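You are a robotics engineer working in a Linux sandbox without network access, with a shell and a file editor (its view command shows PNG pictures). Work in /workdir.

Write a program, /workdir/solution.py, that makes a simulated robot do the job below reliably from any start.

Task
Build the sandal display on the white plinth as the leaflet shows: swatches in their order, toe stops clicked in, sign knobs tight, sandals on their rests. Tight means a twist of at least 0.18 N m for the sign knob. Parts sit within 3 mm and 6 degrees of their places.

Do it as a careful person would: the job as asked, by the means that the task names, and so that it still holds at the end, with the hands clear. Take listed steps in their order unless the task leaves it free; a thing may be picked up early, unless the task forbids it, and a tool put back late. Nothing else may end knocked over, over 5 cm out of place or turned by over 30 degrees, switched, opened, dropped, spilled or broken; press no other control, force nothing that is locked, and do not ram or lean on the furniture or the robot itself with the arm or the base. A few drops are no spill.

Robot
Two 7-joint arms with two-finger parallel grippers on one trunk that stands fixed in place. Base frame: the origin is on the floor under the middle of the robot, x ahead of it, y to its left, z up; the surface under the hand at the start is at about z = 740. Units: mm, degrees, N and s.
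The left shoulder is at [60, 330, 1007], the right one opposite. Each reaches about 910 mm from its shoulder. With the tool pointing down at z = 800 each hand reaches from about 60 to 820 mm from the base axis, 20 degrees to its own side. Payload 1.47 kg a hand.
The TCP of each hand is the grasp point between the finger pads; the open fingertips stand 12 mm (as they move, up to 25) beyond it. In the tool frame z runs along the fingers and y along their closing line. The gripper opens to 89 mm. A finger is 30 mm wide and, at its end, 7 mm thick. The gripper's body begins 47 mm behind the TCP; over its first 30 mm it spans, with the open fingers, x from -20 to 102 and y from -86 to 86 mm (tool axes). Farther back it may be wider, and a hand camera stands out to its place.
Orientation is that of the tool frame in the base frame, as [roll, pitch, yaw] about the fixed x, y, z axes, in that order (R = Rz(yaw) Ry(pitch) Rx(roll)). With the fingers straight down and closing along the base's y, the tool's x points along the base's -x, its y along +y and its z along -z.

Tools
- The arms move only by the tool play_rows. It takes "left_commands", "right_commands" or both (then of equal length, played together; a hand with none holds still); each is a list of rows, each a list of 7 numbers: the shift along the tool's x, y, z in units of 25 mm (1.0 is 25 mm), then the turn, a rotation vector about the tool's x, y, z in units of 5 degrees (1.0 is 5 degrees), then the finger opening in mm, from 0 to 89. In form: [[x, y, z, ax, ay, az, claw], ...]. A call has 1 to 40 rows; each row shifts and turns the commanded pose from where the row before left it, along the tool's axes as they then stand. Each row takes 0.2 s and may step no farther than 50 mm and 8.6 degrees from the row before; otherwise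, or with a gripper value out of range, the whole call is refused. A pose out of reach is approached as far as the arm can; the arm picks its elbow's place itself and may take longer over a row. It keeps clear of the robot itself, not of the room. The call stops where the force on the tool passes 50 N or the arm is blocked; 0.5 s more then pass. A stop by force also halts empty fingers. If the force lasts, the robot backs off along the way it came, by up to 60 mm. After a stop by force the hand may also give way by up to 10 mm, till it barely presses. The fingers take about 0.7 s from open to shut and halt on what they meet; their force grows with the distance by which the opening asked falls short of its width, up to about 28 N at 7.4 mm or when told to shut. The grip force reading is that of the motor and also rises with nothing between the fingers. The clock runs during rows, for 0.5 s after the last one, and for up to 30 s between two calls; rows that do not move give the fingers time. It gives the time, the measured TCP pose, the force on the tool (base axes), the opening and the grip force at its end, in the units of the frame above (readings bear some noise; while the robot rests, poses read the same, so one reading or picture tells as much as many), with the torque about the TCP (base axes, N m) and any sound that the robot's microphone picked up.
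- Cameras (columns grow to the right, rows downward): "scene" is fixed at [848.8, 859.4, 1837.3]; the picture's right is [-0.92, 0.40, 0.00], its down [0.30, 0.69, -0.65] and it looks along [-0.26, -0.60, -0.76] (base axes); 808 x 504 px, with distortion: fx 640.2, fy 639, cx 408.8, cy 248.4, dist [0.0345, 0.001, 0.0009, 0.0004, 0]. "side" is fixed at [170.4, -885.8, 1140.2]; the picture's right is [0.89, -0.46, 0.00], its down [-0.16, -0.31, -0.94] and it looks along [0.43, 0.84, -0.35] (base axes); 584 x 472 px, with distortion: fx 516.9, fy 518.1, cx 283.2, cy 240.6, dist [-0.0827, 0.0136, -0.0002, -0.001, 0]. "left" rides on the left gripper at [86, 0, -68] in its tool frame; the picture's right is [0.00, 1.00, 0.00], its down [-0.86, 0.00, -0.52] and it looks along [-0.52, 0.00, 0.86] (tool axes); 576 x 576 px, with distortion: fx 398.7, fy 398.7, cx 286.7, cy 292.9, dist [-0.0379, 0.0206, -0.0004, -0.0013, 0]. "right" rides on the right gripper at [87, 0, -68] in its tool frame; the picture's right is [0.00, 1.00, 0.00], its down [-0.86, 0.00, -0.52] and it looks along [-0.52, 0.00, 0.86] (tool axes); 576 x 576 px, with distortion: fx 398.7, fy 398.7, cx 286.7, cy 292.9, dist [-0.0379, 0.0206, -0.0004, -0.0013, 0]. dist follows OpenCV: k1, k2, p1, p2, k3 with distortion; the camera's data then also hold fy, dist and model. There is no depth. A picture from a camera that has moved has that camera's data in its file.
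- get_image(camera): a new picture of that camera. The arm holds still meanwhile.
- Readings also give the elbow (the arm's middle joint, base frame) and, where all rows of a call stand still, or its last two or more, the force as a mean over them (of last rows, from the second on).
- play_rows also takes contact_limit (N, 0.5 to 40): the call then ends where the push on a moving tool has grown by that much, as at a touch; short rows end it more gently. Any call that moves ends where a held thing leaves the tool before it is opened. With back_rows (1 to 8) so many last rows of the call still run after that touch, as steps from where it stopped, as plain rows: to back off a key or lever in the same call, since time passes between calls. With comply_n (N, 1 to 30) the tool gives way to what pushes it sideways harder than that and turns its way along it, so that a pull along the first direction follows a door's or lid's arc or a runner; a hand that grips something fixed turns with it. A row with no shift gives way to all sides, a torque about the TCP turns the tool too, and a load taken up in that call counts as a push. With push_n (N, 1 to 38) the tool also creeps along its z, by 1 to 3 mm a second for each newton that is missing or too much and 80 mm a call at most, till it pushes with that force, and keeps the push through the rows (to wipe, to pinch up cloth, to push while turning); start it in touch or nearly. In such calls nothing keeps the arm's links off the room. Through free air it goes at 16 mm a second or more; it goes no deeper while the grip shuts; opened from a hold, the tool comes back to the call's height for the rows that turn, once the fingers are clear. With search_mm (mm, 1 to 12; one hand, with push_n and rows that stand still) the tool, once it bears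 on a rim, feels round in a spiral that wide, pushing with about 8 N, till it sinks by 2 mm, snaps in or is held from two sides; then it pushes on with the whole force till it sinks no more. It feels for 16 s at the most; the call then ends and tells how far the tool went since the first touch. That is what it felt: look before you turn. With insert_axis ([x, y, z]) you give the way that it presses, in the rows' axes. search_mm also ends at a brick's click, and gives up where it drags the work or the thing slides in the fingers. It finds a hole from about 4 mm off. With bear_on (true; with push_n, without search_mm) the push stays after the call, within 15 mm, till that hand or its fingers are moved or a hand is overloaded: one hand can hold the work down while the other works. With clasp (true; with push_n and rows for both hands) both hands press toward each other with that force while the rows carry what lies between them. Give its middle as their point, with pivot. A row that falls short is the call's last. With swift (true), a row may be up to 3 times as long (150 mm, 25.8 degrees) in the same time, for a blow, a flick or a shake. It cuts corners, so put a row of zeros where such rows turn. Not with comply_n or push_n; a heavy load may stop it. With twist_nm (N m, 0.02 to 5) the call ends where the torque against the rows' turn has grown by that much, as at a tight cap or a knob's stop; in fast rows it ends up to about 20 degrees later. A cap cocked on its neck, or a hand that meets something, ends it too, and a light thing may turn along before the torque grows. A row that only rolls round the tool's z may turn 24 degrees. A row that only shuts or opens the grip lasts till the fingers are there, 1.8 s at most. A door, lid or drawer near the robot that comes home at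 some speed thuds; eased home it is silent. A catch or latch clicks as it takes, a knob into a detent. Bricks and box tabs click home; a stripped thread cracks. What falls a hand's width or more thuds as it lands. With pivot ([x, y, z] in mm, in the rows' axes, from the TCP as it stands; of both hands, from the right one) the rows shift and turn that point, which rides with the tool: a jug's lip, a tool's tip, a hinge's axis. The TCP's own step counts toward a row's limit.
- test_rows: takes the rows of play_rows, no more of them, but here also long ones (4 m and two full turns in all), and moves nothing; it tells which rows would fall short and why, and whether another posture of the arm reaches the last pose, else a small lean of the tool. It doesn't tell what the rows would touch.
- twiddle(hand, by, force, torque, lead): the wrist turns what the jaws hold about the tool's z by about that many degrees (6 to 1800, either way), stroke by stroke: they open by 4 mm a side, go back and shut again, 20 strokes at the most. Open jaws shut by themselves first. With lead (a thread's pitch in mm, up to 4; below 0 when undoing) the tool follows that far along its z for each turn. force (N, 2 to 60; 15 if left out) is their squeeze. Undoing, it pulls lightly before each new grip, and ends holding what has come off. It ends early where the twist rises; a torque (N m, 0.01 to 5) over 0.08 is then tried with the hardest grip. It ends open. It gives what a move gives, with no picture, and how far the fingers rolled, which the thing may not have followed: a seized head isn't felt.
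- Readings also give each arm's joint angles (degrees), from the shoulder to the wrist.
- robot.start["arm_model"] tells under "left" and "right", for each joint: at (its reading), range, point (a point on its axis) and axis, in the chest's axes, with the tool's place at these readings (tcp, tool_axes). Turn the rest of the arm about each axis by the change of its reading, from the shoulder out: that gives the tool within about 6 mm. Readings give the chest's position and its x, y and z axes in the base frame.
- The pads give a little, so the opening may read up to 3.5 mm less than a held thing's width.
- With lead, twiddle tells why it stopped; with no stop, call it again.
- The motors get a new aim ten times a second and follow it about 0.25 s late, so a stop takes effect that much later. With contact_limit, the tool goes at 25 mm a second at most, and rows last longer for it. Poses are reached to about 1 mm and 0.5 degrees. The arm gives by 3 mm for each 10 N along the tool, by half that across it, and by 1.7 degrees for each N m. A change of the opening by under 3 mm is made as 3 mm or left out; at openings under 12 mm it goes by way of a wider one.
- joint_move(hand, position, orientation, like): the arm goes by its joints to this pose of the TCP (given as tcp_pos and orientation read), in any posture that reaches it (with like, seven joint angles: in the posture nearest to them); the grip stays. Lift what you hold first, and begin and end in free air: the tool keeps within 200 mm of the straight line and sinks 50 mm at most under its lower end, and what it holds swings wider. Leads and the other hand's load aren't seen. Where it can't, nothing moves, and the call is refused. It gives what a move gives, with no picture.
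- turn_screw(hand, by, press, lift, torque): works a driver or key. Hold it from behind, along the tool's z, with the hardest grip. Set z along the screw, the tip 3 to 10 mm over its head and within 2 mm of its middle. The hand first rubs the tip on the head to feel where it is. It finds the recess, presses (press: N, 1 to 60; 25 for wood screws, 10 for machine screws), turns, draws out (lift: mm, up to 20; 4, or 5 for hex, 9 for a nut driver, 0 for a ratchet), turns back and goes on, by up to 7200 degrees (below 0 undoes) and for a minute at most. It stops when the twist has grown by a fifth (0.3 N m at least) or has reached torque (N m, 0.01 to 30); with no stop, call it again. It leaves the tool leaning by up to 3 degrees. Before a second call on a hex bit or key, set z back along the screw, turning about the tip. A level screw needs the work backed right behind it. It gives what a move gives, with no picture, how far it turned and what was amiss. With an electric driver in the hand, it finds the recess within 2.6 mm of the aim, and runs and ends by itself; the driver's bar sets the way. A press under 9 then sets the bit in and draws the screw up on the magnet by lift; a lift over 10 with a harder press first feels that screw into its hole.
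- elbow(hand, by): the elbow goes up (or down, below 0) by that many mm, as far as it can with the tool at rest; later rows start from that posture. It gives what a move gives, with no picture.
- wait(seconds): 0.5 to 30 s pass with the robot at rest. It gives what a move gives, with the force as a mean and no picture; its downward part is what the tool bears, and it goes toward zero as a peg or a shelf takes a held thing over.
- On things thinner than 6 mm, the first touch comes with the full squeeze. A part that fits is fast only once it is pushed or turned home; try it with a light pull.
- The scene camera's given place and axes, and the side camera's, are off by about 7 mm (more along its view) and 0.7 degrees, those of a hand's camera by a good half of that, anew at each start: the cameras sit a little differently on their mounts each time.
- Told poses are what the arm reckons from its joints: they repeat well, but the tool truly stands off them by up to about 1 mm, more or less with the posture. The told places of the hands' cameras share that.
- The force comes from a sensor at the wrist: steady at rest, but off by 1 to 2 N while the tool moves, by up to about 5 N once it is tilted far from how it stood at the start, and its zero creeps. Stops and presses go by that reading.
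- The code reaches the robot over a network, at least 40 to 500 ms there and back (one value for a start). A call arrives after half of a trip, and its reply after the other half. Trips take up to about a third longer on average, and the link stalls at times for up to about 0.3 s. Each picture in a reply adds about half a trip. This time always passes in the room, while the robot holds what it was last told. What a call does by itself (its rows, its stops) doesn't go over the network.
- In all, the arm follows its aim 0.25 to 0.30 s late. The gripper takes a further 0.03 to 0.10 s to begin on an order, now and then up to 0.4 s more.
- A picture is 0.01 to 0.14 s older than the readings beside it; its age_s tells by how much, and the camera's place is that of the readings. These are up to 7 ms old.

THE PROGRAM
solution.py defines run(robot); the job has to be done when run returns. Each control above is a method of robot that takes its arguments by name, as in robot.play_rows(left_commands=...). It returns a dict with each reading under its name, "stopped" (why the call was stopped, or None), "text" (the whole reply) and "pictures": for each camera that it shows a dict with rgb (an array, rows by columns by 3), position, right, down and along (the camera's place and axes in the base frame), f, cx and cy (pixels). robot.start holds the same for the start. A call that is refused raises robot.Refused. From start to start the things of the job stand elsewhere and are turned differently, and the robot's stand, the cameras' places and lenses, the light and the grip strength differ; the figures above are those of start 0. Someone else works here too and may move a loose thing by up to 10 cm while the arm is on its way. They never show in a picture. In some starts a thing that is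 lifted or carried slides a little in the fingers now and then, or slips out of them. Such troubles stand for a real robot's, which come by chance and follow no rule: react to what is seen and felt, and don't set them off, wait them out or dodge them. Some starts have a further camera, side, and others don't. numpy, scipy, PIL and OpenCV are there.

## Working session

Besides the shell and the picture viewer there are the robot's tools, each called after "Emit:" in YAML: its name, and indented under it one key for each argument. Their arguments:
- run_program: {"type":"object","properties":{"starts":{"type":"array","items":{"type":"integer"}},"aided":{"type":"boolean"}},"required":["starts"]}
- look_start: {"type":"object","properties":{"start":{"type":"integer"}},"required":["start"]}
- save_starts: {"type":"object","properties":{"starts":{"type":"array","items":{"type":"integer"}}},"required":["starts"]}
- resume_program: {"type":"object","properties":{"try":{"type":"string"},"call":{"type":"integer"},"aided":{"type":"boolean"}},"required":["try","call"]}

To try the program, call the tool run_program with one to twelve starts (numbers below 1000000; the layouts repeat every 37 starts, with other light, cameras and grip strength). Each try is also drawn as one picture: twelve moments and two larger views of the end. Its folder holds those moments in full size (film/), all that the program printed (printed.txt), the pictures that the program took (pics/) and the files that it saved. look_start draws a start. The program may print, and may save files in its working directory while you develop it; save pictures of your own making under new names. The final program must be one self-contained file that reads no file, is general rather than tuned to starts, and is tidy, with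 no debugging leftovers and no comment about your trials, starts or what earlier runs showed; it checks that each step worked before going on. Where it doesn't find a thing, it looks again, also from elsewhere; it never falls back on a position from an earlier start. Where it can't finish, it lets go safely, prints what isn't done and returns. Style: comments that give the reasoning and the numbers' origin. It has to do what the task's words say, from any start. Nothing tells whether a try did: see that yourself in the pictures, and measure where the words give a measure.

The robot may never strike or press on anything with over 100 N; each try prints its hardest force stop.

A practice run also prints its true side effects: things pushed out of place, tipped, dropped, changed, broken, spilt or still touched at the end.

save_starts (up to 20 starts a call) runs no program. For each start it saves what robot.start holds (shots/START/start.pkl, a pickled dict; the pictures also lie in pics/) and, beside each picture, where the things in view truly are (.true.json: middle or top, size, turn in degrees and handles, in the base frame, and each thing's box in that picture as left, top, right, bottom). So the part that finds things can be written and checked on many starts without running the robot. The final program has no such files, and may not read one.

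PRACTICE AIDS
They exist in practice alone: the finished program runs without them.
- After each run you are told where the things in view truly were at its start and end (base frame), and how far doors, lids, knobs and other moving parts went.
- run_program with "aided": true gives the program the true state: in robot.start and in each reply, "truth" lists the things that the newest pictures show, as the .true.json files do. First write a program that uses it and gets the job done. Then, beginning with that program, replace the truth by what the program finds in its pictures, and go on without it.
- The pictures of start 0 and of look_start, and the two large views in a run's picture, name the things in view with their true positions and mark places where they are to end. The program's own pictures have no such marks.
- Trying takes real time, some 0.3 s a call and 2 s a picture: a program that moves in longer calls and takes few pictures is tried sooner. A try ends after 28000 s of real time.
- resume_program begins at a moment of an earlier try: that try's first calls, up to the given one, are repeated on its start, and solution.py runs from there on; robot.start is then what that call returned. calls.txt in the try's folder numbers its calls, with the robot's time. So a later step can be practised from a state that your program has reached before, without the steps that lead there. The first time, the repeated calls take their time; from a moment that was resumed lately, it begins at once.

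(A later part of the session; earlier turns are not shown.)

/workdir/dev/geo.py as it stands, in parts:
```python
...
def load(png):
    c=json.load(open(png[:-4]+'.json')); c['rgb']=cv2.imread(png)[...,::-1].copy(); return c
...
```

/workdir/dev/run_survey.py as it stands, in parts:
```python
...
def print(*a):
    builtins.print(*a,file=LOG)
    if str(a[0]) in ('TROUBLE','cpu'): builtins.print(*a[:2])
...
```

```bash
cd /workdir; cat src/c_vision.py
```

```text
# ----------------------------------------------------------------------------------------------
# Seeing. A part is placed by pulling its model's edges onto the edges in one or more pictures.
# ----------------------------------------------------------------------------------------------


class Seat:
    """What is learnt about one hand: its arm's offset, its camera's true seat and colour cast."""

    def __init__(self):
        self.offset, self.mount, self.white = np.zeros(3), np.eye(4), np.ones(3, np.float32)


class View:
    """One picture of a hand camera, with the camera's pose and the part that the fingers hide."""

    def __init__(self, picture, told_tool, opening, seat):
        axes = np.array([picture[key] for key in ('right', 'down', 'along')], float).T
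        self.told = pose(picture['position'], Rotation.from_matrix(axes).as_matrix())
        self.told_tool, self.opening, self.seat = told_tool, opening, seat
        self.focal = np.array([picture['f'], picture.get('fy', picture['f'])])
        self.centre = np.array([picture['cx'], picture['cy']])
        self.dist = np.array(picture.get('dist', np.zeros(5)), float)
        self.rgb = cv2.GaussianBlur(np.ascontiguousarray(picture['rgb']), (0, 0), 0.7)
        self.others = np.zeros((0, 5, 3))
        self.update()

    def update(self):
        self.tool = shifted(self.told_tool, self.seat.offset)
        self.camera = shifted(self.told, self.seat.offset) @ self.seat.mount
        self.eye = self.camera[:3, 3]
        self.maps = {}
        self.open = np.ones(self.rgb.shape[:2], np.uint8)
        palm = box((-24, 24), (-53, 53), (-56, -46))
        for points in corners(moved(grown(np.vstack([finger_boxes(self.opening), palm]), 1.0), self.tool)):
            if self.local(points)[:, 2].min() > 15:
                cv2.fillConvexPoly(self.open, cv2.convexHull(self.project(points).round().astype(np.int32)), 0)

    def local(self, points):
        return (points - self.eye) @ self.camera[:3, :3]

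    def project(self, points):
        q = self.local(np.asarray(points, float))
        xy = np.clip(q[..., :2] / np.maximum(q[..., 2:], 1.0), -3, 3)
        x, y = xy[..., 0], xy[..., 1]
        k1, k2, p1, p2, k3 = self.dist
        r = np.minimum(x * x + y * y, 1.5)         # the lens model holds only inside the picture
        scale = 1 + r * (k1 + r * (k2 + r * k3))
        return self.centre + self.focal * np.stack([x * scale + 2 * p1 * x * y + p2 * (r + 2 * x * x),
                                                    y * scale + 2 * p2 * x * y + p1 * (r + 2 * y * y)], -1)

    def rays(self, pixels):
        lens = np.array([[self.focal[0], 0, self.centre[0]], [0, self.focal[1], self.centre[1]], [0, 0, 1]])
        flat = cv2.undistortPoints(np.asarray(pixels, float).reshape(-1, 1, 2), lens, self.dist)[:, 0]
        return unit(np.c_[flat, np.ones(len(flat))] @ self.camera[:3, :3].T)

    def sample(self, image, pixels):
        return cv2.remap(image, pixels.astype(np.float32), None, cv2.INTER_LINEAR, borderMode=cv2.BORDER_REPLICATE)

    def shows(self, points, obstacles=()):
        """Which points lie in the picture, hidden neither by the fingers nor by the boxes."""
        pixels = self.project(points)
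        ok = (self.local(points)[:, 2] > 30) & ((pixels > 4) & (pixels < np.array(self.open.shape[::-1]) - 5)).all(1)
        ok[ok] = self.open[pixels[ok, 1].astype(int), pixels[ok, 0].astype(int)] > 0
        for boxes in (obstacles, self.others):
            if len(boxes) and ok.any():
                ok[ok] = ray_lengths(self.eye, points[ok] - self.eye, boxes) > 1
        return ok

    def picture(self):
        if 'picture' not in self.maps:
            self.maps['picture'] = self.rgb.astype(np.float32)
        return self.maps['picture']

    def colour(self, name):
        """For each pixel, from 0 to 1, how well it goes with one of the kit's colours."""
        if name not in self.maps:
            self.maps[name] = colour_map(self.picture() / self.seat.white, name)
        return self.maps[name]


def ramp(value, zero, one):
    return np.clip((value - zero) / (one - zero), 0, 1).astype(np.float32)


def colour_map(rgb, name):
    """The kit's colours lie well apart in u = log(r/g) and w = log(g/b), whatever the exposure.

    The board is at (0.13, 0.26), the racks at (0.23, 0.32), table and plinth at (0, 0)."""
    r, g, b = np.moveaxis(np.log(rgb + 6), 2, 0)
    u, w = r - g, g - b
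    if name in ('black', 'white'):
        small = cv2.medianBlur(cv2.resize(g, None, fx=0.125, fy=0.125, interpolation=cv2.INTER_AREA), 3)
        bright = cv2.resize(cv2.blur(cv2.dilate(small, np.ones((17, 17))), (9, 9)), g.shape[::-1])
        if name == 'white':
            return ramp(np.abs(u + w), 0.3, 0.14) * ramp(np.abs(u), 0.16, 0.08) * ramp(g - bright, -1.2, -0.8)
        tint = 0.22 * ramp(g - bright, -1.0, -2.0)           # dark faces take on the board's colour
        return (ramp(g - bright, -0.3, -0.65) * ramp(np.abs(u + w) - 1.5 * tint, 0.3, 0.16)
                * ramp(np.abs(u) - tint, 0.2, 0.1))
    return {'blue': lambda: ramp(w, -0.13, -0.26) * ramp(u, 0.0, -0.12),
            'teal': lambda: ramp(u, -0.12, -0.28) * ramp(np.abs(w), 0.32, 0.2),
            'green': lambda: ramp(u, 0.0, -0.12) * ramp(w, 0.18, 0.3),
            'red': lambda: ramp(u - w, 0.18, 0.36),
            'yellow': lambda: ramp(w - 2.2 * u, -0.05, 0.2) * ramp(w, 0.42, 0.65) * ramp(u, -0.02, 0.06),
            'brass': lambda: ramp(w - 1.7 * u, 0.05, 0.3) * ramp(w, 0.42, 0.7) * ramp(u, -0.02, 0.06),
            'tan': lambda: ramp(u, 0.27, 0.37) * ramp(w - u, -0.02, 0.1) * ramp(w - 2 * u, 0.15, 0.0),
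            'brown': lambda: ramp(u - 0.5 * w, 0.09, 0.15) * ramp(w - u, 0.18, 0.06) * ramp(u - w, 0.36, 0.22),
            }[name]()


def visible_edges(shape, T, view, obstacles):
    """The model's edge points that a view shows, with their pixels and outward normals."""
    eye = apply(inverse(T), view.eye)
    sight = eye - shape.points
    front_a, front_b = ((face * sight).sum(1) > 0 for face in (shape.face_a, shape.face_b))
    outline = front_a ^ front_b
    # A crease is told from the outline only where neither of its faces is seen at a graze.
    square_on = np.minimum((shape.face_a * unit(sight)).sum(1), (shape.face_b * unit(sight)).sum(1)) > 0.15
    index = np.nonzero(outline | (square_on & shape.sharp))[0]
    for k, piece in enumerate(shape.pieces):
        if piece.planes is not None and len(shape.pieces) > 1:
            depth = shape.points[index] @ piece.planes[:, :3].T + piece.planes[:, 3] + 0.2
            rate = sight[index] @ piece.planes[:, :3].T + 1e-9
            enter = np.where(rate < 0, -depth / rate, 0).max(1)
            leave = np.where(rate > 0, -depth / rate, 1).min(1)
            index = index[(enter >= leave) | (shape.piece[index] == k)]
    index = index[view.shows(apply(T, shape.points[index]), obstacles)]
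    points, steps = apply(T, shape.points[index]), shape.steps[index] @ T[:3, :3].T
    pixels = view.project(points)
    along = view.project(points + steps / 2) - view.project(points - steps / 2)
    normals = unit(along[:, ::-1] * (1, -1))
    outward = np.where(shape.mark[index, None], np.cross(shape.steps, shape.face_a)[index],
                       (shape.face_a + shape.face_b)[index])
    flip = ((view.project(points + unit(outward) @ T[:3, :3].T) - pixels) * normals).sum(1) < 0
    normals[flip] *= -1
    return index, points, pixels, normals, np.linalg.norm(along, axis=1), (outline | shape.mark)[index]


class Match:
    """For each visible edge point of a model, the likeliest edge in the picture within reach."""

    def __init__(self, shape, T, view, obstacles, reach):
        index, self.points, self.pixels, self.normals, length, outline = visible_edges(shape, T, view, obstacles)
        self.index, self.length = index, length * np.where(outline, 1.0, 0.4)
        if not len(index):
            self.offset = self.strength = np.zeros(0)
            self.slope = np.zeros((0, 3))
            return
        span = int(np.ceil(reach)) + 1
        steps = np.arange(-span - 4, span + 5)
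        line = self.pixels[:, None] + steps[:, None] * self.normals[:, None]
        beside = self.normals[:, None, ::-1] * (1.3, -1.3)
        rgb = sum(view.sample(view.picture(), line + k * beside) for k in (-1, 0, 1)) / 3

        def at(values, by):
            return values[:, 4 + by:values.shape[1] - 4 + by]

        step = at(rgb, 1) - at(rgb, -1)
        rise = np.linalg.norm(step, axis=2)
        # Contrast relative to the brightness there; the 25 keeps grain in the dark from counting.
        contrast = rise / (np.linalg.norm(at(rgb, 2) + at(rgb, -2), axis=2) / 2 + 25)
        score = contrast ** 2 / (contrast ** 2 + 0.07 ** 2)
        score[shape.hole[index]] *= step[shape.hole[index]].sum(2) > 0         # holes are darker inside
        for k, piece in enumerate(shape.pieces):
            mine = shape.piece[index] == k
            if piece.colour and mine.any():
                member = view.sample(view.colour(piece.colour), line[mine])
                inside, outside = ((at(member, 2 * s) + at(member, 4 * s)) / 2 for s in (-1, 1))
                score[mine] *= (0.1 + 0.9 * inside) * np.where(outline[mine, None], 1 - 0.7 * outside,
                                                               0.1 + 0.9 * outside)
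        before, here, after = rise[:, :-2], rise[:, 1:-1], rise[:, 2:]
        score = score[:, 1:-1] * (here >= before) * (here > after)
        place = steps[5:-5] + 0.5 * (before - after) / np.minimum(before + after - 2 * here, -1e-6)
        best = np.arange(len(index)), (score * np.exp(-(steps[5:-5] / (reach + 1)) ** 2)).argmax(1)
        self.strength = score[best]
        self.offset = np.where(self.strength > 0, place[best], 0)
        # How many pixels the edge moves along its normal for each mm that the point moves.
        q, scaled = view.local(self.points), self.normals * view.focal
        slope = np.c_[scaled, -(scaled * q[:, :2]).sum(1) / q[:, 2]] / q[:, 2:]
        self.slope = slope @ view.camera[:3, :3].T

    def weights(self):
        """Neighbouring points err alike, so a view counts as 30 independent ones at most."""
        return self.strength * self.length / max(self.length.sum() / 30, 6.0)

    def by_motion(self, about):
        """Pixels per mm of shift and per degree of turn about a point, in the base frame."""
        return np.c_[self.slope, np.radians(np.cross(self.points - about, self.slope))]

    def support(self, only=slice(None)):
        """The length, in pixels, of the model's edges that the picture bears out."""
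        return (self.length * self.strength * np.exp(-0.5 * (self.offset / 1.2) ** 2))[only].sum()


def robust_step(J, offsets, weights, prior, drift, scale):
    """Least squares that disregard stray matches, with a prior that pulls drift back to zero."""
    step = np.zeros(J.shape[1])
    for width in (2 * scale, scale, scale):
        w = weights / (1 + ((offsets - J @ step) / width) ** 2) ** 2
        step = np.linalg.solve(J.T @ (J * w[:, None]) + np.diag(prior), J.T @ (w * offsets) - prior * drift)
    return step


# How far a first guess may be off: mm along and degrees about x, y and z.
ON_SURFACE = np.array([20, 20, 0.02, 0.02, 0.02, 20])
ANY_POSE = np.array([20, 20, 10, 20, 20, 20])


def fit(shape, T, views, obstacles, doubt=ANY_POSE, reaches=(12, 8, 5, 3, 2, 2), axes=np.eye(3)):
    """The pose near T that suits the views, the share of its edges found, and their length."""
    drift, frame = np.zeros(6), np.kron(np.eye(2), axes)
    obstacles = [between(view.eye, apply(T, shape.middle), shape.size.max(), obstacles) for view in views]
    for reach in reaches:
        about = apply(T, shape.middle)
        matches = [Match(shape, T, view, boxes, reach) for view, boxes in zip(views, obstacles)]
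        step = robust_step(np.vstack([m.by_motion(about) for m in matches]) @ frame,
                           np.hstack([m.offset for m in matches]), np.hstack([m.weights() for m in matches]),
                           1.0 / np.square(doubt), drift, 0.6 + reach / 3)
        drift += step
        step = frame @ step
        T = shifted(turned(T, spin(step[3:]), about), step[:3])
    matches = [Match(shape, T, view, boxes, 2) for view, boxes in zip(views, obstacles)]
    length = sum(m.length.sum() for m in matches)
    return T, sum(m.support() for m in matches) / (length + 20), length


def between(eye, point, size, boxes):
    """Those of the boxes that may hide something of this size at the point."""
    if not len(boxes):
        return boxes
    z = unit(point - eye)
    x = unit(np.cross(z, X if abs(z[0]) < 0.9 else Y))
    half = size / 2 + 20
    beam = box((-half, half), (-half, half), (0, np.linalg.norm(point - eye) + half),
               pose(eye, np.c_[x, np.cross(z, x), z]))
    return grown(boxes[box_gaps(np.repeat(beam, len(boxes), 0), boxes) < 0], -0.8)


def find_plinth(plinth, views, height):
    """Coarse pose of the plinth: a pale rectangle with a rim of warm-coloured board round it.

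    Floor and table can pass for that, so the wells and sockets must be seen in it as well."""
    guesses, cell = [], 3.0
    u, v = np.meshgrid(np.arange(100, 1000, cell), np.arange(-500, 500, cell), indexing='ij')
    for yaw in range(-12, 13, 3):
        frame = pose((0, 0, height), spin(Z * yaw))
        points = apply(frame, np.c_[u.ravel(), v.ravel(), np.zeros(u.size)])
        total, seen = np.zeros(u.shape), np.zeros(u.shape)
        for view in views:
            rgb = view.sample(view.picture(), view.project(points).reshape(*u.shape, 2)) + 6
            shown = view.shows(points).reshape(u.shape)
            total += np.log(rgb[..., 0] / rgb[..., 2]) * shown
            seen += shown

        def band(x, y, at=(0, 0)):
            size = (int(y / cell) | 1, int(x / cell) | 1)
            sums = [np.roll(cv2.blur(a, size), [-round(s / cell) for s in at], (0, 1)) for a in (total, seen)]
            return np.where(sums[1] > 0.3, sums[0] / (sums[1] + 1e-6), np.nan)

        inside = band(300, 280)
        rims = [band(9, 280, (s * 163, 0)) for s in (1, -1)] + [band(300, 9, (0, s * 153)) for s in (1, -1)]
        contrast = np.nan_to_num(np.array(rims) - inside)
        score = (contrast.mean(0) + contrast.min(0)) / 2
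        for _ in range(3):
            i, j = np.unravel_index(score.argmax(), score.shape)
            guesses.append((score[i, j], frame @ pose((u[i, j], v[i, j], 0))))
            score[np.hypot(u - u[i, j], v - v[i, j]) < 60] = 0
    tried = []
    for _, guess in sorted(guesses, key=lambda entry: -entry[0]):
        if len(tried) < 5 and all(np.linalg.norm((guess - T)[:3, 3]) > 40 for T in tried):
            tried.append(guess)
            for view in views:
                T = fit(plinth, guess, [view], (), (20, 20, 10, 1, 1, 5), (20, 12, 8, 5, 3, 2))[0]
                match = Match(plinth, T, view, (), 2)
                holes = plinth.hole[match.index]
                if match.support(only=holes) > max(150, 0.35 * match.length[holes].sum()):
                    return pose((*T[:2, 3], height), spin(Z * yaw_of(T)))
    return None


def calibrate(plinth, kit, views, obstacles, height_known):
    """Fit the plinth's pose and the seats of the cameras that took the views, all together.

    Returns the pose and, for each view, the share of the plinth's edges that was found."""
    seats = list({id(view.seat): view.seat for view in views}.values())
    # The plinth lies level. As stated, a camera's seat is off by some 4 mm and 0.4 degrees and
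    # an arm by about 1 mm. Turning hands tell all of these apart, except for the height.
    free = 0.01 if height_known else 1.0
    doubt = np.array([30, 30, 10 * free, 0.05, 0.05, 5] + [6, 6, 6, 0.6, 0.6, 0.6, 1, 1, free] * len(seats))
    drift = np.zeros(len(doubt))
    for reach in (5, 3, 2, 2) if height_known else (22, 16, 12, 8, 5, 3, 2):
        matches = [Match(plinth, kit, view, grown(moved(obstacles, kit), -0.8), reach) for view in views]
        rows = []
        for view, match in zip(views, matches):
            J, at = np.zeros((len(match.offset), len(doubt))), 6 + 9 * seats.index(view.seat)
            J[:, :6] = match.by_motion(kit[:3, 3])
            J[:, at:at + 6] = -match.by_motion(view.eye) @ np.kron(np.eye(2), view.camera[:3, :3])
            J[:, at + 6:at + 9] = -match.slope
            rows.append(J)
        step = robust_step(np.vstack(rows), np.hstack([m.offset for m in matches]),
                           np.hstack([m.weights() for m in matches]), 1.0 / doubt ** 2, drift, 0.8 + reach / 3)
        drift += step
        kit = pose(kit[:3, 3] + step[:3], spin(step[3:6]) @ kit[:3, :3])
        for seat, change in zip(seats, step[6:].reshape(-1, 9)):
            seat.mount = seat.mount @ pose(change[:3], spin(change[3:6]))
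            seat.offset = seat.offset + change[6:]
        for view in views:
            view.update()
    return kit, [m.support() / (m.length.sum() + 20) for m in matches]


def white_of(views, kit):
    """A camera's colour cast, from the plinth's white top."""
    grid = np.mgrid[-100:101:10, -90:91:10, 0:1].reshape(3, -1).T
    points = apply(kit, grid)
    rgb = np.vstack([view.sample(view.picture(), view.project(points)[None])[0, view.shows(points)] for view in views])
    rgb = rgb[rgb.max(1) <= max(245, np.percentile(rgb.max(1), 20))]          # clipped pixels have no cast
    return np.median(rgb / rgb[:, 1:2], axis=0).astype(np.float32)
```

```bash
cd /workdir; cat src/d_body.py src/e_arm.py
```

```text
# ----------------------------------------------------------------------------------------------
# The robot's body, as boxes in the tool frame (z along the fingers, x toward the hand camera).
# ----------------------------------------------------------------------------------------------

DOWN = np.diag([1.0, -1.0, -1.0])
CAMERA = pose((86.5, 0, -68), np.array([[0, 1, 0], [-0.855, 0, -0.518], [-0.518, 0, 0.855]]).T)
UPPER_ARM, FOREARM = 297.7, 351.2            # from the joint positions in robot.start['arm_model']
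WRIST_BACK, WRIST_OFFSET = 247.0, 76.0

# The stated outline of the hand, grown by 3 to 5 mm: palm, motor housing, plug, camera, wrist.
HAND_BOXES = np.vstack([box((-30, 30), (-53, 53), (-90, -45)), box((-41, 41), (-53, 53), (-150, -90)),
                        box((-61, -30), (-20, 20), (-126, -79)), box((68, 111), (-26, 26), (-110, -58)),
                        box((30, 105), (-22, 22), (-165, -95)), box((-46, 46), (-46, 46), (-300, -150))])


def fingertip(opening):
    """How far the fingertips stand beyond the TCP; they swing outward as the fingers shut."""
    return np.interp(opening, (0, 12, 26, 40, 60, 89), (24.5, 25.4, 25.3, 24.4, 21.2, 12.5))


def finger_boxes(opening):
    """Per finger: the thin end of the pad, its thick part, and two boxes round the links."""
    tip, gap = fingertip(opening), opening / 2
    knuckle = np.interp(opening, (0, 26, 55, 89), (52, 62, 73, 84)) + 2
    parts = (((-15, 15), (gap, gap + 7), (tip - 13, tip)), ((-15, 15), (gap, gap + 13.5), (tip - 46, tip - 13)),
             ((-11, 11), (gap, gap + 31), (tip - 58, tip - 38)), ((-11, 11), (0, knuckle), (-90, tip - 54)))
    return np.vstack([box(x, np.multiply(y, side), z) for side in (1, -1) for x, y, z in parts])


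def tool_axes(heading, lean=0.0, roll=0.0):
    """Fingers down with the camera toward heading; lean swings the fingers toward the camera."""
    heading, lean, roll = (np.asarray(a, float)[..., None] for a in np.broadcast_arrays(heading, lean, roll))
    return spin(Z * heading) @ spin(Y * -lean) @ spin(X * roll) @ DOWN


def heading_and_tilt(R):
    """A tool orientation as a heading about the vertical followed by one tilt (a rotation vector)."""
    tilt = swing(-Z, R[..., :3, 2])
    return yaw_of(spin(-tilt) @ R[..., :3, :3]), tilt


class Posture:
    """Where an arm would be, elbow up, for a stack of tool poses.

    The arm picks its own elbow, so this only ranks poses; test_rows has the last word."""

    def __init__(self, shoulder, tools):
        x, z = tools[:, :3, 0], tools[:, :3, 2]
        flange = tools[:, :3, 3] - WRIST_BACK * z
        out = unit((flange - shoulder) * (1, 1, 0))
        left = np.cross(Z, out)
        forearm = unit(out - 0.6 * Z)
        for _ in range(2):
            hinge = np.cross(forearm, z)
            hinge = hinge * np.sign((hinge * left).sum(1, keepdims=True) + 1e-9) + 0.3 * left
            offset = unit(np.cross(z, hinge))
            self.wrist = flange - WRIST_OFFSET * offset
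            self.stretch = np.linalg.norm(self.wrist - shoulder, axis=1)
            line = unit(self.wrist - shoulder)
            up = unit(Z - line * line[:, 2:])
            along = (UPPER_ARM ** 2 - FOREARM ** 2 + self.stretch ** 2) / (2 * self.stretch)
            rise = np.sqrt(np.maximum(UPPER_ARM ** 2 - along ** 2, 0))
            self.elbow = shoulder + line * along[:, None] + up * rise[:, None]
            forearm = unit(self.wrist - self.elbow - up * 77.5)      # its axis passes over the elbow
        self.bend = angle(forearm, z) * np.sign((np.cross(forearm, z) * left).sum(1))
        self.span = np.linalg.norm((self.wrist - shoulder)[:, :2], axis=1)
        self.roll = np.degrees(np.arctan2(-(np.cross(offset, x) * z).sum(1), (offset * x).sum(1)))

    def strain(self):
        """0 for an easy pose, about 1 at the edge of what the arm can do, inf beyond it."""
        strain = (ramp(self.stretch, 600, 645) + ramp(self.span, 260, 170) + ramp(np.abs(self.roll), 140, 180)
                  + ramp(self.bend, 115, 150) + 0.4 * ramp(np.abs(self.bend), 20, 0))
        return np.where((self.stretch > 644) | (self.span < 150), np.inf, strain)

    def boxes(self):
        return limb_boxes(self.elbow, self.wrist, 56)


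def limb_boxes(a, b, radius):
    """One box for each pair of joints a, b, round the link between them."""
    z = unit(b - a)
    x = unit(np.cross(z, Z + 1e-3 * X))
    half = np.c_[np.full((len(a), 2), radius), np.linalg.norm(b - a, axis=1) / 2 + 0.8 * radius]
    return np.stack([(a + b) / 2, half, x, np.cross(z, x), z], axis=1)

# ----------------------------------------------------------------------------------------------
# Moving. Ways are planned round the known things and put to test_rows before they are played.
# ----------------------------------------------------------------------------------------------

ROW_MM, ROW_DEGREES = 48.0, 8.3        # just under the 50 mm and 8.6 degrees that a row may take
WIDE_OPEN = 89.0


class Trouble(Exception):
    """A step did not go as planned; the caller may look again and retry."""


class Stance:
    """A tool pose as position, tilt and a heading that is not wrapped, so that it tells the way round."""

    def __init__(self, p, heading, tilt):
        self.p, self.heading, self.tilt = np.asarray(p, float), heading, tilt

    @staticmethod
    def near(T, heading):
        own, tilt = heading_and_tilt(T)
        return Stance(T[:3, 3], heading + wrap(own - heading), tilt)

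    def at(self, p):
        return Stance(p, self.heading, self.tilt)

    def turn_to(self, other):
        return np.hypot(other.heading - self.heading, np.linalg.norm(other.tilt - self.tilt))

    def seconds_to(self, other):
        return 0.2 * max(np.linalg.norm(other.p - self.p) / ROW_MM, self.turn_to(other) / ROW_DEGREES)

    def poses_to(self, other, mm, degrees):
        """The poses on the straight way there, at most so far apart, without this one."""
        count = int(np.ceil(max(np.linalg.norm(other.p - self.p) / mm, self.turn_to(other) / degrees, 1)))
        t = np.arange(1, count + 1)[:, None] / count
        headings = self.heading + t[:, 0] * (other.heading - self.heading)
        return pose(self.p + t * (other.p - self.p), spin(self.tilt + t * (other.tilt - self.tilt)) @ tool_axes(headings))


def rows_through(start, poses, opening):
    steps = inverse(np.concatenate([[start], poses[:-1]])) @ poses
    return np.c_[steps[:, :3, 3] / 25, spin_of(steps[:, :3, :3]) / 5, np.full(len(steps), opening)].tolist()


class Link:
    """The calls to the robot, and its latest readings."""

    def __init__(self, robot):
        self.robot, self.reading = robot, dict(robot.start)

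    def call(self, name, **arguments):
        try:
            reply = getattr(self.robot, name)(**arguments)
        except self.robot.Refused as refusal:
            raise Trouble(f'{name} was refused: {refusal}') from None
        self.reading.update(reply)
        return reply


class Arm:
    def __init__(self, link, name):
        self.link, self.name, self.side = link, name, 1 if name == 'left' else -1
        start = link.robot.start
        model = start['arm_model'][name]
        self.shoulder = np.array(start['chest position']) + np.array(model['point'][0]) @ np.array(start['chest axes'])
        self.roll_sign = -np.sign(np.dot(model['axis'][6], model['tool_axes'][2]))
        self.seat = Seat()
        self.opening = WIDE_OPEN
        self.load = np.zeros((0, 5, 3))        # the boxes of what it holds, in the tool frame

    def read(self, what):
        return np.array(self.link.reading[f'{self.name}_{what}'], float)

    def told(self):
        return pose(self.read('tcp_pos'), Rotation.from_euler('xyz', self.read('orientation'), degrees=True).as_matrix())

    def tool(self):
        return shifted(self.told(), self.seat.offset)

    def width(self):
        return float(self.read('gripper_width'))

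    def bearing(self, p):
        return np.degrees(np.arctan2(p[..., 1] - self.shoulder[1], p[..., 0] - self.shoulder[0]))

    def stance(self):
        """The last joint tells which way round the hand has come to its heading."""
        T = self.tool()
        return Stance.near(T, self.bearing(T[:3, 3]) + self.roll_sign * self.read('joint angles')[6])

    def stances(self, T):
        """The ways round to a pose: one, or two where the last joint comes near its ends."""
        roll, bearing = Posture(self.shoulder, T[None]).roll[0], self.bearing(T[:3, 3])
        rolls = [roll] + ([roll - 360 * np.sign(roll)] if abs(roll) > 165 else [])
        return [Stance.near(T, bearing + r) for r in rolls]

    def own_boxes(self):
        """The whole arm as it stands, for the other arm to keep clear of."""
        T, elbow = self.tool()[None], self.read('elbow')[None]
        limbs = [limb_boxes(self.shoulder[None], elbow, 70), limb_boxes(elbow, Posture(self.shoulder, T).wrist, 75)]
        return np.vstack([moved(self.hand_boxes(self.opening), T[0])] + limbs)

    def hand_boxes(self, opening, load=None):
        return np.vstack([HAND_BOXES, finger_boxes(opening), self.load if load is None else load])

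    def room(self, poses, hand, obstacles):
        """Clearance and strain of the arm with these hand boxes at each of the poses."""
        posture = Posture(self.shoulder, poses)
        boxes = np.concatenate([moved(hand, poses), posture.boxes()[:, None]], axis=1)
        return clearance(boxes, obstacles), posture.strain()

    def route(self, start, goal, hand, obstacles):
        """The lowest free way: out of the one place, across, and into the other. None if there is none.

        Low ways keep a drop harmless. Across, 14 mm of room allow for corners that the arm cuts."""
        def free(a, b, need):
            gaps, strain = self.room(a.poses_to(b, 15, 5), hand, obstacles)
            return gaps.min() >= need and np.isfinite(strain).all()

        def exits(end, height):
            rise = height - end.p[2]
            if rise < 1:
                return [end]
            here = end.poses_to(end, 1, 1)
            need = min(4.0, self.room(here, hand, obstacles)[0][0] - 0.5)
            inward = unit((self.shoulder - end.p) * (1, 1, 0))
            ways = [Z, here[0, :3, 2] / min(here[0, 2, 2], -0.4), Z + 0.6 * inward, Z + 1.5 * inward]
            tops = (end.at(end.p + rise * way) for way in ways)
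            return [top for top in tops if free(end, top, need)][:2]

        if free(start, goal, 14):
            return [start, goal]
        base = max(start.p[2], goal.p[2])
        for height in base + np.array([0, 20, 45, 75, 110, 150, 200, 260, 320]):
            for a in exits(start, height):
                for b in exits(goal, height):
                    if free(a, b, 14):
                        return [start, a, b, goal]
                    middle = (a.p + b.p) / 2
                    middle[:2] = self.shoulder[:2] + 420 * unit((middle - self.shoulder)[:2])
                    via = Stance(middle, (a.heading + b.heading) / 2, (a.tilt + b.tilt) / 2)
                    if free(a, via, 14) and free(via, b, 14):
                        return [start, a, via, b, goal]
        return None

    def reaches(self, way):
        """Whether the arm can follow these stances, the first of which is its present one."""
        for mm, degrees in ((150, 25), (300, 50)):
            poses = np.concatenate([a.poses_to(b, mm, degrees) for a, b in zip(way, way[1:])])
            if len(poses) <= 40:
                break
        try:
            reply = self.link.robot.test_rows(**{f'{self.name}_commands': rows_through(self.tool(), poses, self.opening)})
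        except self.link.robot.Refused:
            return False
        return 'fall short' not in reply['text']

    def play(self, rows, **options):
        for at in range(0, len(rows), 40):
            reply = self.link.call('play_rows', **{f'{self.name}_commands': rows[at:at + 40]}, **options)
            if reply['stopped']:
                break
        return reply

    def still(self, count=1):
        return [[0.0] * 6 + [float(self.opening)]] * count

    def follow(self, way):
        """Play a way. A still row at each corner lets the arm, which lags by 0.3 s, catch up.

        The arm swings its elbow round as the hand turns, so long turns pause to raise it again."""
        rows, last, turn = [], self.tool(), 0.0
        for a, b in zip(way, way[1:]):
            if a.seconds_to(b) < 1e-4:
                continue
            poses = a.poses_to(b, ROW_MM, ROW_DEGREES)
            for piece in np.array_split(poses, max(1, int(np.ceil(a.turn_to(b) / 130)))):
                rows += rows_through(last, piece, self.opening) + self.still()
                last, turn = piece[-1], turn + a.turn_to(b) * len(piece) / len(poses)
                if turn > 50:
                    self.play_to(rows, last)
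                    self.raise_elbow()
                    rows, turn = [], 0.0
        if rows:
            self.play_to(rows, last)

    def play_to(self, rows, T):
        stopped = self.play(rows)['stopped']
        if stopped or np.linalg.norm((self.tool() - T)[:3, 3]) > 15:
            raise Trouble(f"the {self.name} arm did not get there: {stopped or 'it fell short'}")

    def raise_elbow(self):
        sunk = Posture(self.shoulder, self.tool()[None]).elbow[0, 2] - self.read('elbow')[2]
        if sunk > 25:
            self.link.call('elbow', hand=self.name, by=float(sunk - 5))

    def straight_to(self, T, mm=ROW_MM, **options):
        """A short straight move from the measured pose."""
        here = self.stance()
        poses = here.poses_to(Stance.near(T, here.heading), mm, ROW_DEGREES * min(1.0, mm / 15))
        return self.play(rows_through(self.tool(), poses, self.opening) + self.still(), **options)

    def settle(self, T, within=0.4):
        """Take out what a move has missed; each landing scatters by some tenths of a millimetre."""
        for _ in range(3):
            miss = inverse(self.tool()) @ T
            if np.linalg.norm(miss[:3, 3]) < within and np.linalg.norm(spin_of(miss[:3, :3])) < within:
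                return
            self.straight_to(T)

    def shift_rows(self, by, mm):
        count = max(1, int(np.ceil(np.linalg.norm(by) / mm)))
        return [[*(self.tool()[:3, :3].T @ by / count / 25).tolist(), 0.0, 0.0, 0.0, float(self.opening)]] * count

    def shift(self, by, mm=ROW_MM, **options):
        """Shift the commanded pose, in base axes."""
        return self.play(self.shift_rows(np.asarray(by, float), mm), **options)

    def grip(self, opening):
        self.opening = float(np.clip(opening, 0, WIDE_OPEN))
        return self.play(self.still(2))

    def view(self):
        reply = self.link.call('get_image', camera=self.name)
        return View(reply['pictures'][self.name], self.told(), self.width(), self.seat)
```

```bash
cd /workdir; cat src/f_bench.py dev/lib.py dev/run_survey.py
```

```text
# ----------------------------------------------------------------------------------------------
# The bench: what is known to stand where, and how to look at it.
# ----------------------------------------------------------------------------------------------

TABLE_HEIGHT = 740.0                   # as the task states it


class Bench:
    def __init__(self, robot):
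        self.link = Link(robot)
        self.arms = self.left, self.right = Arm(self.link, 'left'), Arm(self.link, 'right')
        self.plinth, self.fixtures = plinth_shape(), fixture_boxes()
        self.kit = None
        self.parts = []
        # Till they are seen, the leaflet may be anywhere behind the board, and the parts anywhere on it.
        self.leaflet = box((0, 250), (-280, 390), (-20, 330), pose((220, 0, -20), spin(Y * 30)))
        self.unseen = np.vstack([box((-220, 300), (-500, 500), (-40, 50)),
                                 box((-60, 100), (380, 440), (0, 195)), box((-60, 100), (-440, -380), (0, 195))])

    def other(self, arm):
        return self.right if arm is self.left else self.left

    def things(self, without=()):
        """Boxes of all that stands on the table."""
        boxes = [moved(self.fixtures, self.kit)]
        boxes += [part.boxes() for part in self.parts if part.pose is not None and part not in without]
        return np.vstack(boxes)

    def obstacles(self, arm, without=()):
        if self.kit is None:
            return np.vstack([box((200, 1500), (-1500, 1500), (0, TABLE_HEIGHT + 230)), self.other(arm).own_boxes()])
        # Other people's things begin 80 mm beyond the board's right edge: low ones, then tall ones.
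        zones = np.vstack([self.leaflet, self.unseen, box((-300, 600), (-700, -518), (-40, 5)),
                           box((-300, 600), (-1200, -680), (-40, 300))])
        return np.vstack([self.things(without), moved(zones, self.kit), grown(self.other(arm).own_boxes(), 15)])

    def way_to(self, arm, T, without=()):
        start, obstacles = arm.stance(), self.obstacles(arm, without)
        for goal in arm.stances(T):
            way = arm.route(start, goal, arm.hand_boxes(arm.opening), obstacles)
            if way and arm.reaches(way):
                return way
        return None

    def go(self, arm, T, without=()):
        way = self.way_to(arm, T, without)
        if not way:
            raise Trouble(f'the {arm.name} arm finds no free way')
        arm.follow(way)

    def park(self, arm):
        """Out to its own side and high up, where the other arm has the whole plinth."""
        place = arm.shoulder + (250, arm.side * 260, 90)
        if np.linalg.norm(arm.tool()[:3, 3] - place) < 30:
            return
        here = arm.stance()
        roll = np.clip(here.heading - arm.bearing(here.p), -120, 120)
        for turn in (roll, 0, -roll):
            way = self.way_to(arm, pose(place, tool_axes(arm.bearing(place) + turn)))
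            if way:
                return arm.follow(way)
        raise Trouble(f'the {arm.name} arm finds no way aside')

    def use(self, arm):
        self.park(self.other(arm))
        return arm

    def snap(self, arm):
        view = arm.view()
        view.others = self.other(arm).own_boxes()
        return view

    def look(self, arm, points, distance, prefer=None, without=(), leans=(-20, 0, 20, 40)):
        """A picture of some points from about that distance.

        prefer(sight, tools) gives further costs, in seconds, for the lines of sight on offer."""
        points = np.atleast_2d(points)
        middle = (points.min(0) + points.max(0)) / 2
        rolls, leans, scales = np.reshape(np.meshgrid(np.arange(-165, 166, 22), leans, (1, 1.25, 1.6)), (3, -1))
        axes = tool_axes(arm.bearing(middle) + rolls, leans)
        sight = axes @ CAMERA[:3, 2]
        tools = pose(middle - sight * (distance * scales)[:, None] - axes @ CAMERA[:3, 3], axes)
        gaps, strain = arm.room(tools, arm.hand_boxes(arm.opening), self.obstacles(arm))
        cost = 4 * strain + 8 * (scales - 1) + np.where(gaps < 16, np.inf, 0)
        cost += prefer(sight, tools) if prefer else 0
        here, things = arm.stance(), grown(self.things(without), -1) if self.kit is not None else ()
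        for k in np.nonzero(np.isfinite(cost))[0]:
            eye = apply(tools[k], CAMERA[:3, 3])
            cost[k] += 25 * np.mean(ray_lengths(eye, points - eye, things) < 1)
            cost[k] += 0.6 * here.seconds_to(Stance.near(tools[k], arm.bearing(middle) + rolls[k]))
        for k in np.argsort(cost)[:12]:
            way = np.isfinite(cost[k]) and self.way_to(arm, tools[k])
            if way:
                arm.follow(way)
                return self.snap(arm)
        raise Trouble(f'the {arm.name} arm finds no place to look from')

    def find_kit(self):
        """Find the plinth, and learn from it how the hands' cameras truly sit."""
        height = TABLE_HEIGHT - TABLE_Z
        first = [View(self.link.robot.start['pictures'][arm.name], arm.told(), arm.width(), arm.seat)
                 for arm in self.arms]
        kit = find_plinth(self.plinth, first, height)
        for arm, x in ((self.left, 500), (self.right, 500), (self.left, 650), (self.right, 400)):
            if kit is None:
                first.append(self.look(self.use(arm), (x, 60 * arm.side, height), 480, leans=(10, 25, 40)))
                kit = find_plinth(self.plinth, first[::-1], height)
        if kit is None:
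            raise Trouble('the plinth was not found')
        self.kit, views, touches = kit, [], []
        for arm in self.arms:
            self.use(arm)
            rolls = np.array([-140, -70, 0, 70, 140])
            if arm.stance().heading > arm.bearing(kit[:3, 3]):
                rolls = rolls[::-1]
            own = []
            for roll, lean in zip(rolls, (10, 45, -5, 40, 15)):
                wanted = tool_axes(arm.bearing(kit[:3, 3]) + roll, lean)
                own.append(self.look(arm, kit[:3, 3], 330, leans=(-5, 10, 25, 45), prefer=lambda sight, tools: (
                    np.linalg.norm(spin_of(wanted.T @ tools[:, :3, :3]), axis=1))))
            arm.seat.white = white_of(own, self.kit)
            self.kit, found = calibrate(self.plinth, self.kit, own, self.fixtures, False)
            if np.median(found) < 0.4:
                raise Trouble(f'the {arm.name} camera does not show the plinth well enough')
            views += own
            touches.append(self.touch_plinth(arm))
            self.survey(arm)
        self.kit[2, 3] = np.mean(touches)
        for arm, touch in zip(self.arms, touches):
            rise = self.kit[2, 3] - touch - arm.seat.offset[2]
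            arm.seat.offset = arm.seat.offset + Z * rise
        for view in views:
            view.update()
        self.kit, found = calibrate(self.plinth, self.kit, views, self.fixtures, True)
        print('kit', self.kit[:3, 3].round(1), spin_of(self.kit[:3, :3]).round(2), np.round(found, 2), touches)
        for arm in self.arms:
            print(arm.seat.offset.round(2), arm.seat.mount[:3, 3].round(2), spin_of(arm.seat.mount[:3, :3]).round(2), arm.seat.white)
        self.views += views

    def touch_plinth(self, arm):
        """The height of the plinth's top as this arm reckons it, by a light touch of the fingertips."""
        spot, opening = apply(self.kit, (-70, 0, 0)), 40
        here = arm.stance()
        heading = arm.bearing(spot) + np.clip(here.heading - arm.bearing(here.p), -120, 120)
        self.go(arm, pose(spot + Z * 110, tool_axes(heading)))
        arm.opening = opening
        arm.straight_to(pose(spot + Z * (fingertip(opening) + 10), tool_axes(heading)))
        before = arm.read('contact_force')[2]
        if not arm.shift(Z * -22, mm=1.5, contact_limit=3)['stopped']:
            raise Trouble('the plinth is not where it was seen')
        print('touch', arm.told()[2, 3], arm.read('contact_force'), before, arm.width(), self.kit[2, 3])
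        height = arm.told()[2, 3] - fingertip(arm.width())
        arm.shift(Z * 100)
        arm.grip(WIDE_OPEN)
        return height

    def survey(self, arm):
        for x, back in ((-70, (-0.3, 0.0)), (40, (0.0, -0.45)), (150, (0.15, 0.1))):
            wanted = unit((-back[0], -back[1] * arm.side, -1))
            self.views.append(self.look(arm, apply(self.kit, (x, 330 * arm.side, BOARD_Z)), 400,
                                        leans=(0, 15, 30, 45), prefer=lambda sight, tools: 0.4 * angle(sight, wanted)))

"the program's modules, for offline tests"
import glob,json,pickle,sys,os
for f in sorted(glob.glob('/workdir/src/[a-y]_*.py')): exec(compile(open(f).read(),f,'exec'))
np.set_printoptions(suppress=True,precision=2,linewidth=200)
def save(name,rgb): cv2.imwrite('/workdir/v/'+name,np.ascontiguousarray(rgb[...,::-1]))
def sheet(ims,n):
    h=max(i.shape[0] for i in ims); w=max(i.shape[1] for i in ims)
    ims=[np.pad(i,((0,h-i.shape[0]),(0,w-i.shape[1]),(0,0))) for i in ims]
    while len(ims)%n: ims.append(np.zeros_like(ims[0]))
    return np.vstack([np.hstack(ims[i:i+n]) for i in range(0,len(ims),n)])
def label(im,t):
    im=np.ascontiguousarray(im); cv2.putText(im,str(t),(3,14),0,0.45,(255,0,255),1); return im
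def old_view(png,opening=89,seat=None):
    c=json.load(open(png[:-4]+'.json')); c['rgb']=cv2.imread(png)[...,::-1].copy()
    cam=pose(c['position'],np.array([c['right'],c['down'],c['along']]).T)
    return View(c,cam@inverse(CAMERA),opening,seat or Seat())
def overlay(shape,T,view,obst=(),size=400,pad=12,gamma=0.7,dots=True,mask=False):
    "crop round the model with its visible edge points"
    m=Match(shape,T,view,grown(obst,-0.8) if len(obst) else obst,2)
    uv=view.project(apply(T,shape.vertices)); c=(uv.min(0)+uv.max(0))/2; r=min(np.ptp(uv,axis=0).max()/2+pad,300); s=size/(2*r)
    M=np.array([[s,0,size/2-s*c[0]],[0,s,size/2-s*c[1]]])
    im=((view.rgb/255.)**gamma*255).astype(np.uint8)
    if mask: im=im//(2-view.open[...,None])
    im=cv2.warpAffine(im,M,(size,size),flags=cv2.INTER_CUBIC)
    if dots:
      for p,st,o in zip(m.pixels,m.strength,m.offset):
        q=(M[:,:2]@p+M[:,2]); good=st*np.exp(-.5*(o/1.2)**2)>0.35
        cv2.circle(im,(int(q[0]*8),int(q[1]*8)),9,(0,255,0) if good else (255,0,255),-1,cv2.LINE_AA,3)
    return im
def load_run(d):
    D=pickle.load(open(d+'/data.pkl','rb')); seats={}; V=[]
    for x in D['views']:
        v=View.__new__(View); v.__dict__.update(x)
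        s=seats.setdefault(x['hand'],Seat()); s.__dict__.update(x['seat']); v.seat=s; v.update(); V.append(v)
    T={}
    for v in V:
        for t in v.truth or []: T.setdefault((t['name'],tuple(np.round(np.array(t['centre'])/8))),t)
    return D['kit'],V,list(T.values())
RUNS=sorted(glob.glob('/workdir/runs/021_*')+glob.glob('/workdir/runs/023_*'))
import pickle,io,builtins
LOG=io.StringIO()
def print(*a):
    builtins.print(*a,file=LOG)
    if str(a[0]) in ('TROUBLE','cpu'): builtins.print(*a[:2])
def run(robot):
    t0=time.process_time()
    b=Bench(robot); b.views=[]
    snap=b.snap
    def snap2(arm):
        v=snap(arm); v.truth=b.link.reading.get('truth'); v.hand=arm.name
        P=Posture(arm.shoulder,arm.tool()[None])
        print(arm.name,'t',b.link.reading['t'],'p',arm.tool()[:3,3].round(),'roll %.0f J7 %.0f bend %.0f J6 %.0f'%(P.roll[0],arm.roll_sign*arm.read('joint angles')[6],P.bend[0],arm.read('joint angles')[5]),'elbow err',(arm.read('elbow')-P.elbow[0]).round())
        return v
    b.snap=snap2
    try:
        b.find_kit()
        arm=b.right
        T={}
        b.use(b.right)
        for v in b.views:
            for t in v.truth or []: T[(t['name'],tuple(t['centre']))]=t
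        b.unseen=b.unseen[1:]; b.unseen=np.vstack([b.unseen,box((-220,220),(-440,440),(-40,40))])
        for t in T.values():
            if 'swatch' in t['name'] and (t['tilt']>5 or 'black' in t['name']) or 'holder' in t['name']:
                v=b.look(arm,t['centre'],190,prefer=lambda s,T:0.1*angle(s,-Z)); v.target=t['name']; b.views.append(v); s0=v.camera[:3,2]
                v=b.look(arm,t['centre'],190,prefer=lambda s,T:0.3*np.abs(angle(s,s0)-45)); v.target=t['name']; b.views.append(v)
    except Trouble as e: print('TROUBLE',e)
    out=[]
    for v in b.views:
        d=dict(v.__dict__); d['seat']=dict(v.seat.__dict__); d.pop('maps'); d.pop('open'); out.append(d)
    pickle.dump(dict(kit=b.kit,views=out),open('data.pkl','wb'))
    print('cpu',time.process_time()-t0,'t',b.link.reading['t'])
    open('log.txt','w').write(LOG.getvalue())
```

View /workdir/start0/pics/000_scene.png

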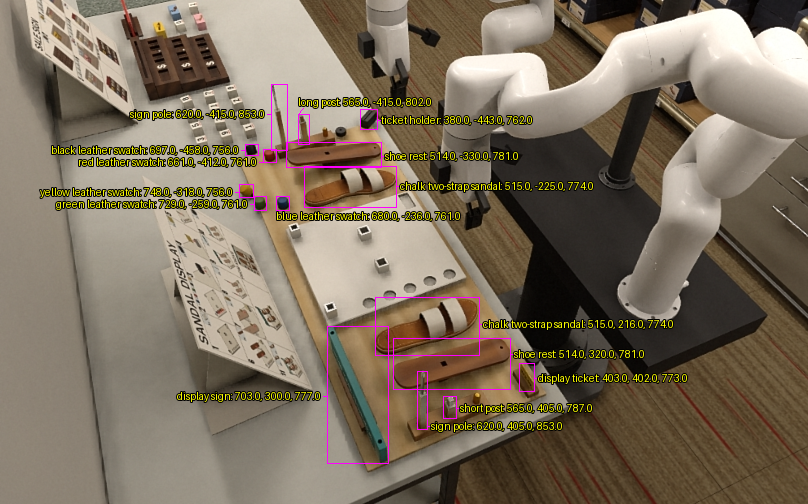

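```bash
cd /workdir; ls runs | tr '\n' ' '; ls shots | tr '\n' ' '; ls shots/0 shots/0/pics; python - <<'E'
import json,glob
d=json.load(open(glob.glob('shots/0/pics/*scene*.true.json')[0]))
print(type(d))
L=d if isinstance(d,list) else d[list(d)[0]]
for t in L: print(t)
E
```

```text
003_start0 004_start0 005_start0 006_start0 007_start0 008_start0 009_start0 010_start0 011_start0 012_start0 013_start0 014_start0 015_start0 016_start0 017_start0 018_start0 019_start0 020_start0 021_start0 021_start13 023_start18 023_start20 023_start27 023_start28 023_start32 023_start36 023_start4 023_start54 023_start68 023_start7 0 1 10 11 12 13 14 15 16 17 18 19 2 20 21 22 23 24 25 26 27 28 29 3 30 31 32 33 34 35 36 37 38 39 4 5 6 7 8 9 shots/0:
pics
start.pkl

shots/0/pics:
000_left.json
000_left.png
000_left.true.json
000_right.json
000_right.png
000_right.true.json
000_scene.json
000_scene.png
000_scene.true.json
000_side.json
000_side.png
000_side.true.json
<class 'dict'>Traceback (most recent call last):
  File "<stdin>", line 5, in <module>
TypeError: 'float' object is not iterable
```

```bash
cd /workdir; python - <<'E'
import json,glob
d=json.load(open(glob.glob('shots/0/pics/*scene*.true.json')[0]))
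for k,v in d.items():
    if isinstance(v,list):
        print(k)
        for t in v: print('  ',t)
    else: print(k,v)
E
ls runs/023_start4 runs/023_start4/pics | head -30; cat runs/023_start4/printed.txt | head -60
```

```text
time_s 0.0
things
   {'name': 'yellow leather swatch', 'centre': [748.0, -318.0, 756.0], 'size': [26.0, 26.0, 24.0], 'yaw': -67.0, 'tilt': 27, 'foot_top_z': [737.0, 775.0], 'box': [239, 184, 253, 197]}
   {'name': 'black leather swatch', 'centre': [697.0, -458.0, 756.0], 'size': [26.0, 26.0, 24.0], 'yaw': -175.0, 'tilt': 28, 'foot_top_z': [739.0, 774.0], 'box': [245, 144, 258, 155]}
   {'name': 'green leather swatch', 'centre': [729.0, -259.0, 761.0], 'size': [26.0, 26.0, 24.0], 'yaw': 122.0, 'tilt': 0, 'foot_top_z': [749.0, 773.0], 'box': [254, 196, 266, 210]}
   {'name': 'red leather swatch', 'centre': [661.0, -412.0, 761.0], 'size': [26.0, 26.0, 24.0], 'yaw': -15.0, 'tilt': 0, 'foot_top_z': [749.0, 773.0], 'box': [263, 149, 276, 162]}
   {'name': 'blue leather swatch', 'centre': [680.0, -236.0, 761.0], 'size': [26.0, 26.0, 24.0], 'yaw': 175.0, 'tilt': 0, 'foot_top_z': [749.0, 773.0], 'box': [276, 196, 289, 210]}
   {'name': 'ticket holder', 'centre': [380.0, -443.0, 762.0], 'size': [50.0, 24.0, 26.0], 'yaw': -142.0, 'tilt': 0, 'foot_top_z': [749.0, 775.0], 'box': [360, 109, 377, 129]}
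   {'name': 'display ticket', 'centre': [403.0, 402.0, 773.0], 'size': [44.0, 2.0, 42.0], 'yaw': -90.0, 'tilt': 3, 'foot_top_z': [752.0, 794.0], 'box': [519, 363, 534, 391]}
   {'name': 'short post', 'centre': [565.0, 405.0, 787.0], 'size': [16.0, 16.0, 73.0], 'yaw': 90.0, 'tilt': 0, 'foot_top_z': [751.0, 824.0], 'box': [443, 396, 456, 418]}
   {'name': 'shoe rest', 'centre': [514.0, 320.0, 781.0], 'size': [240.0, 54.0, 47.0], 'yaw': -180.0, 'tilt': 3, 'foot_top_z': [751.0, 810.0], 'box': [393, 338, 510, 389]}
   {'name': 'sign pole', 'centre': [620.0, 405.0, 853.0], 'size': [12.0, 12.0, 205.0], 'yaw': 90.0, 'tilt': 0, 'foot_top_z': [751.0, 956.0], 'box': [417, 371, 427, 429]}
   {'name': 'chalk two-strap sandal', 'centre': [515.0, 216.0, 774.0], 'size': [230.0, 78.0, 51.0], 'yaw': -180.0, 'tilt': 0, 'foot_top_z': [749.0, 800.0], 'box': [375, 297, 479, 355]}
   {'name': 'long post', 'centre': [565.0, -415.0, 802.0], 'size': [16.0, 16.0, 103.0], 'yaw': 90.0, 'tilt': 0, 'foot_top_z': [751.0, 854.0], 'box': [298, 114, 309, 144]}
   {'name': 'shoe rest', 'centre': [514.0, -330.0, 781.0], 'size': [240.0, 54.0, 47.0], 'yaw': -180.0, 'tilt': 3, 'foot_top_z': [751.0, 810.0], 'box': [286, 142, 381, 167]}
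   {'name': 'sign pole', 'centre': [620.0, -415.0, 853.0], 'size': [12.0, 12.0, 205.0], 'yaw': 90.0, 'tilt': 0, 'foot_top_z': [751.0, 956.0], 'box': [271, 84, 287, 150]}
   {'name': 'chalk two-strap sandal', 'centre': [515.0, -225.0, 774.0], 'size': [230.0, 78.0, 51.0], 'yaw': -180.0, 'tilt': 0, 'foot_top_z': [749.0, 800.0], 'box': [304, 166, 396, 207]}
   {'name': 'display sign', 'centre': [703.0, 300.0, 777.0], 'size': [264.0, 14.0, 56.0], 'yaw': -90.0, 'tilt': 0, 'foot_top_z': [749.0, 805.0], 'box': [327, 326, 388, 463]}
runs/023_start4:
calls.txt
data.pkl
film
film.png
log.txt
pics
printed.txt
solution.py

runs/023_start4/pics:
000_left.json
000_left.png
000_right.json
000_right.png
000_scene.json
000_scene.png
000_side.json
000_side.png
007_left.json
007_left.png
011_left.json
011_left.png
016_left.json
016_left.png
019_left.json
019_left.png
023_left.json
023_left.png
034_left.json
cpu 2.767196869
```

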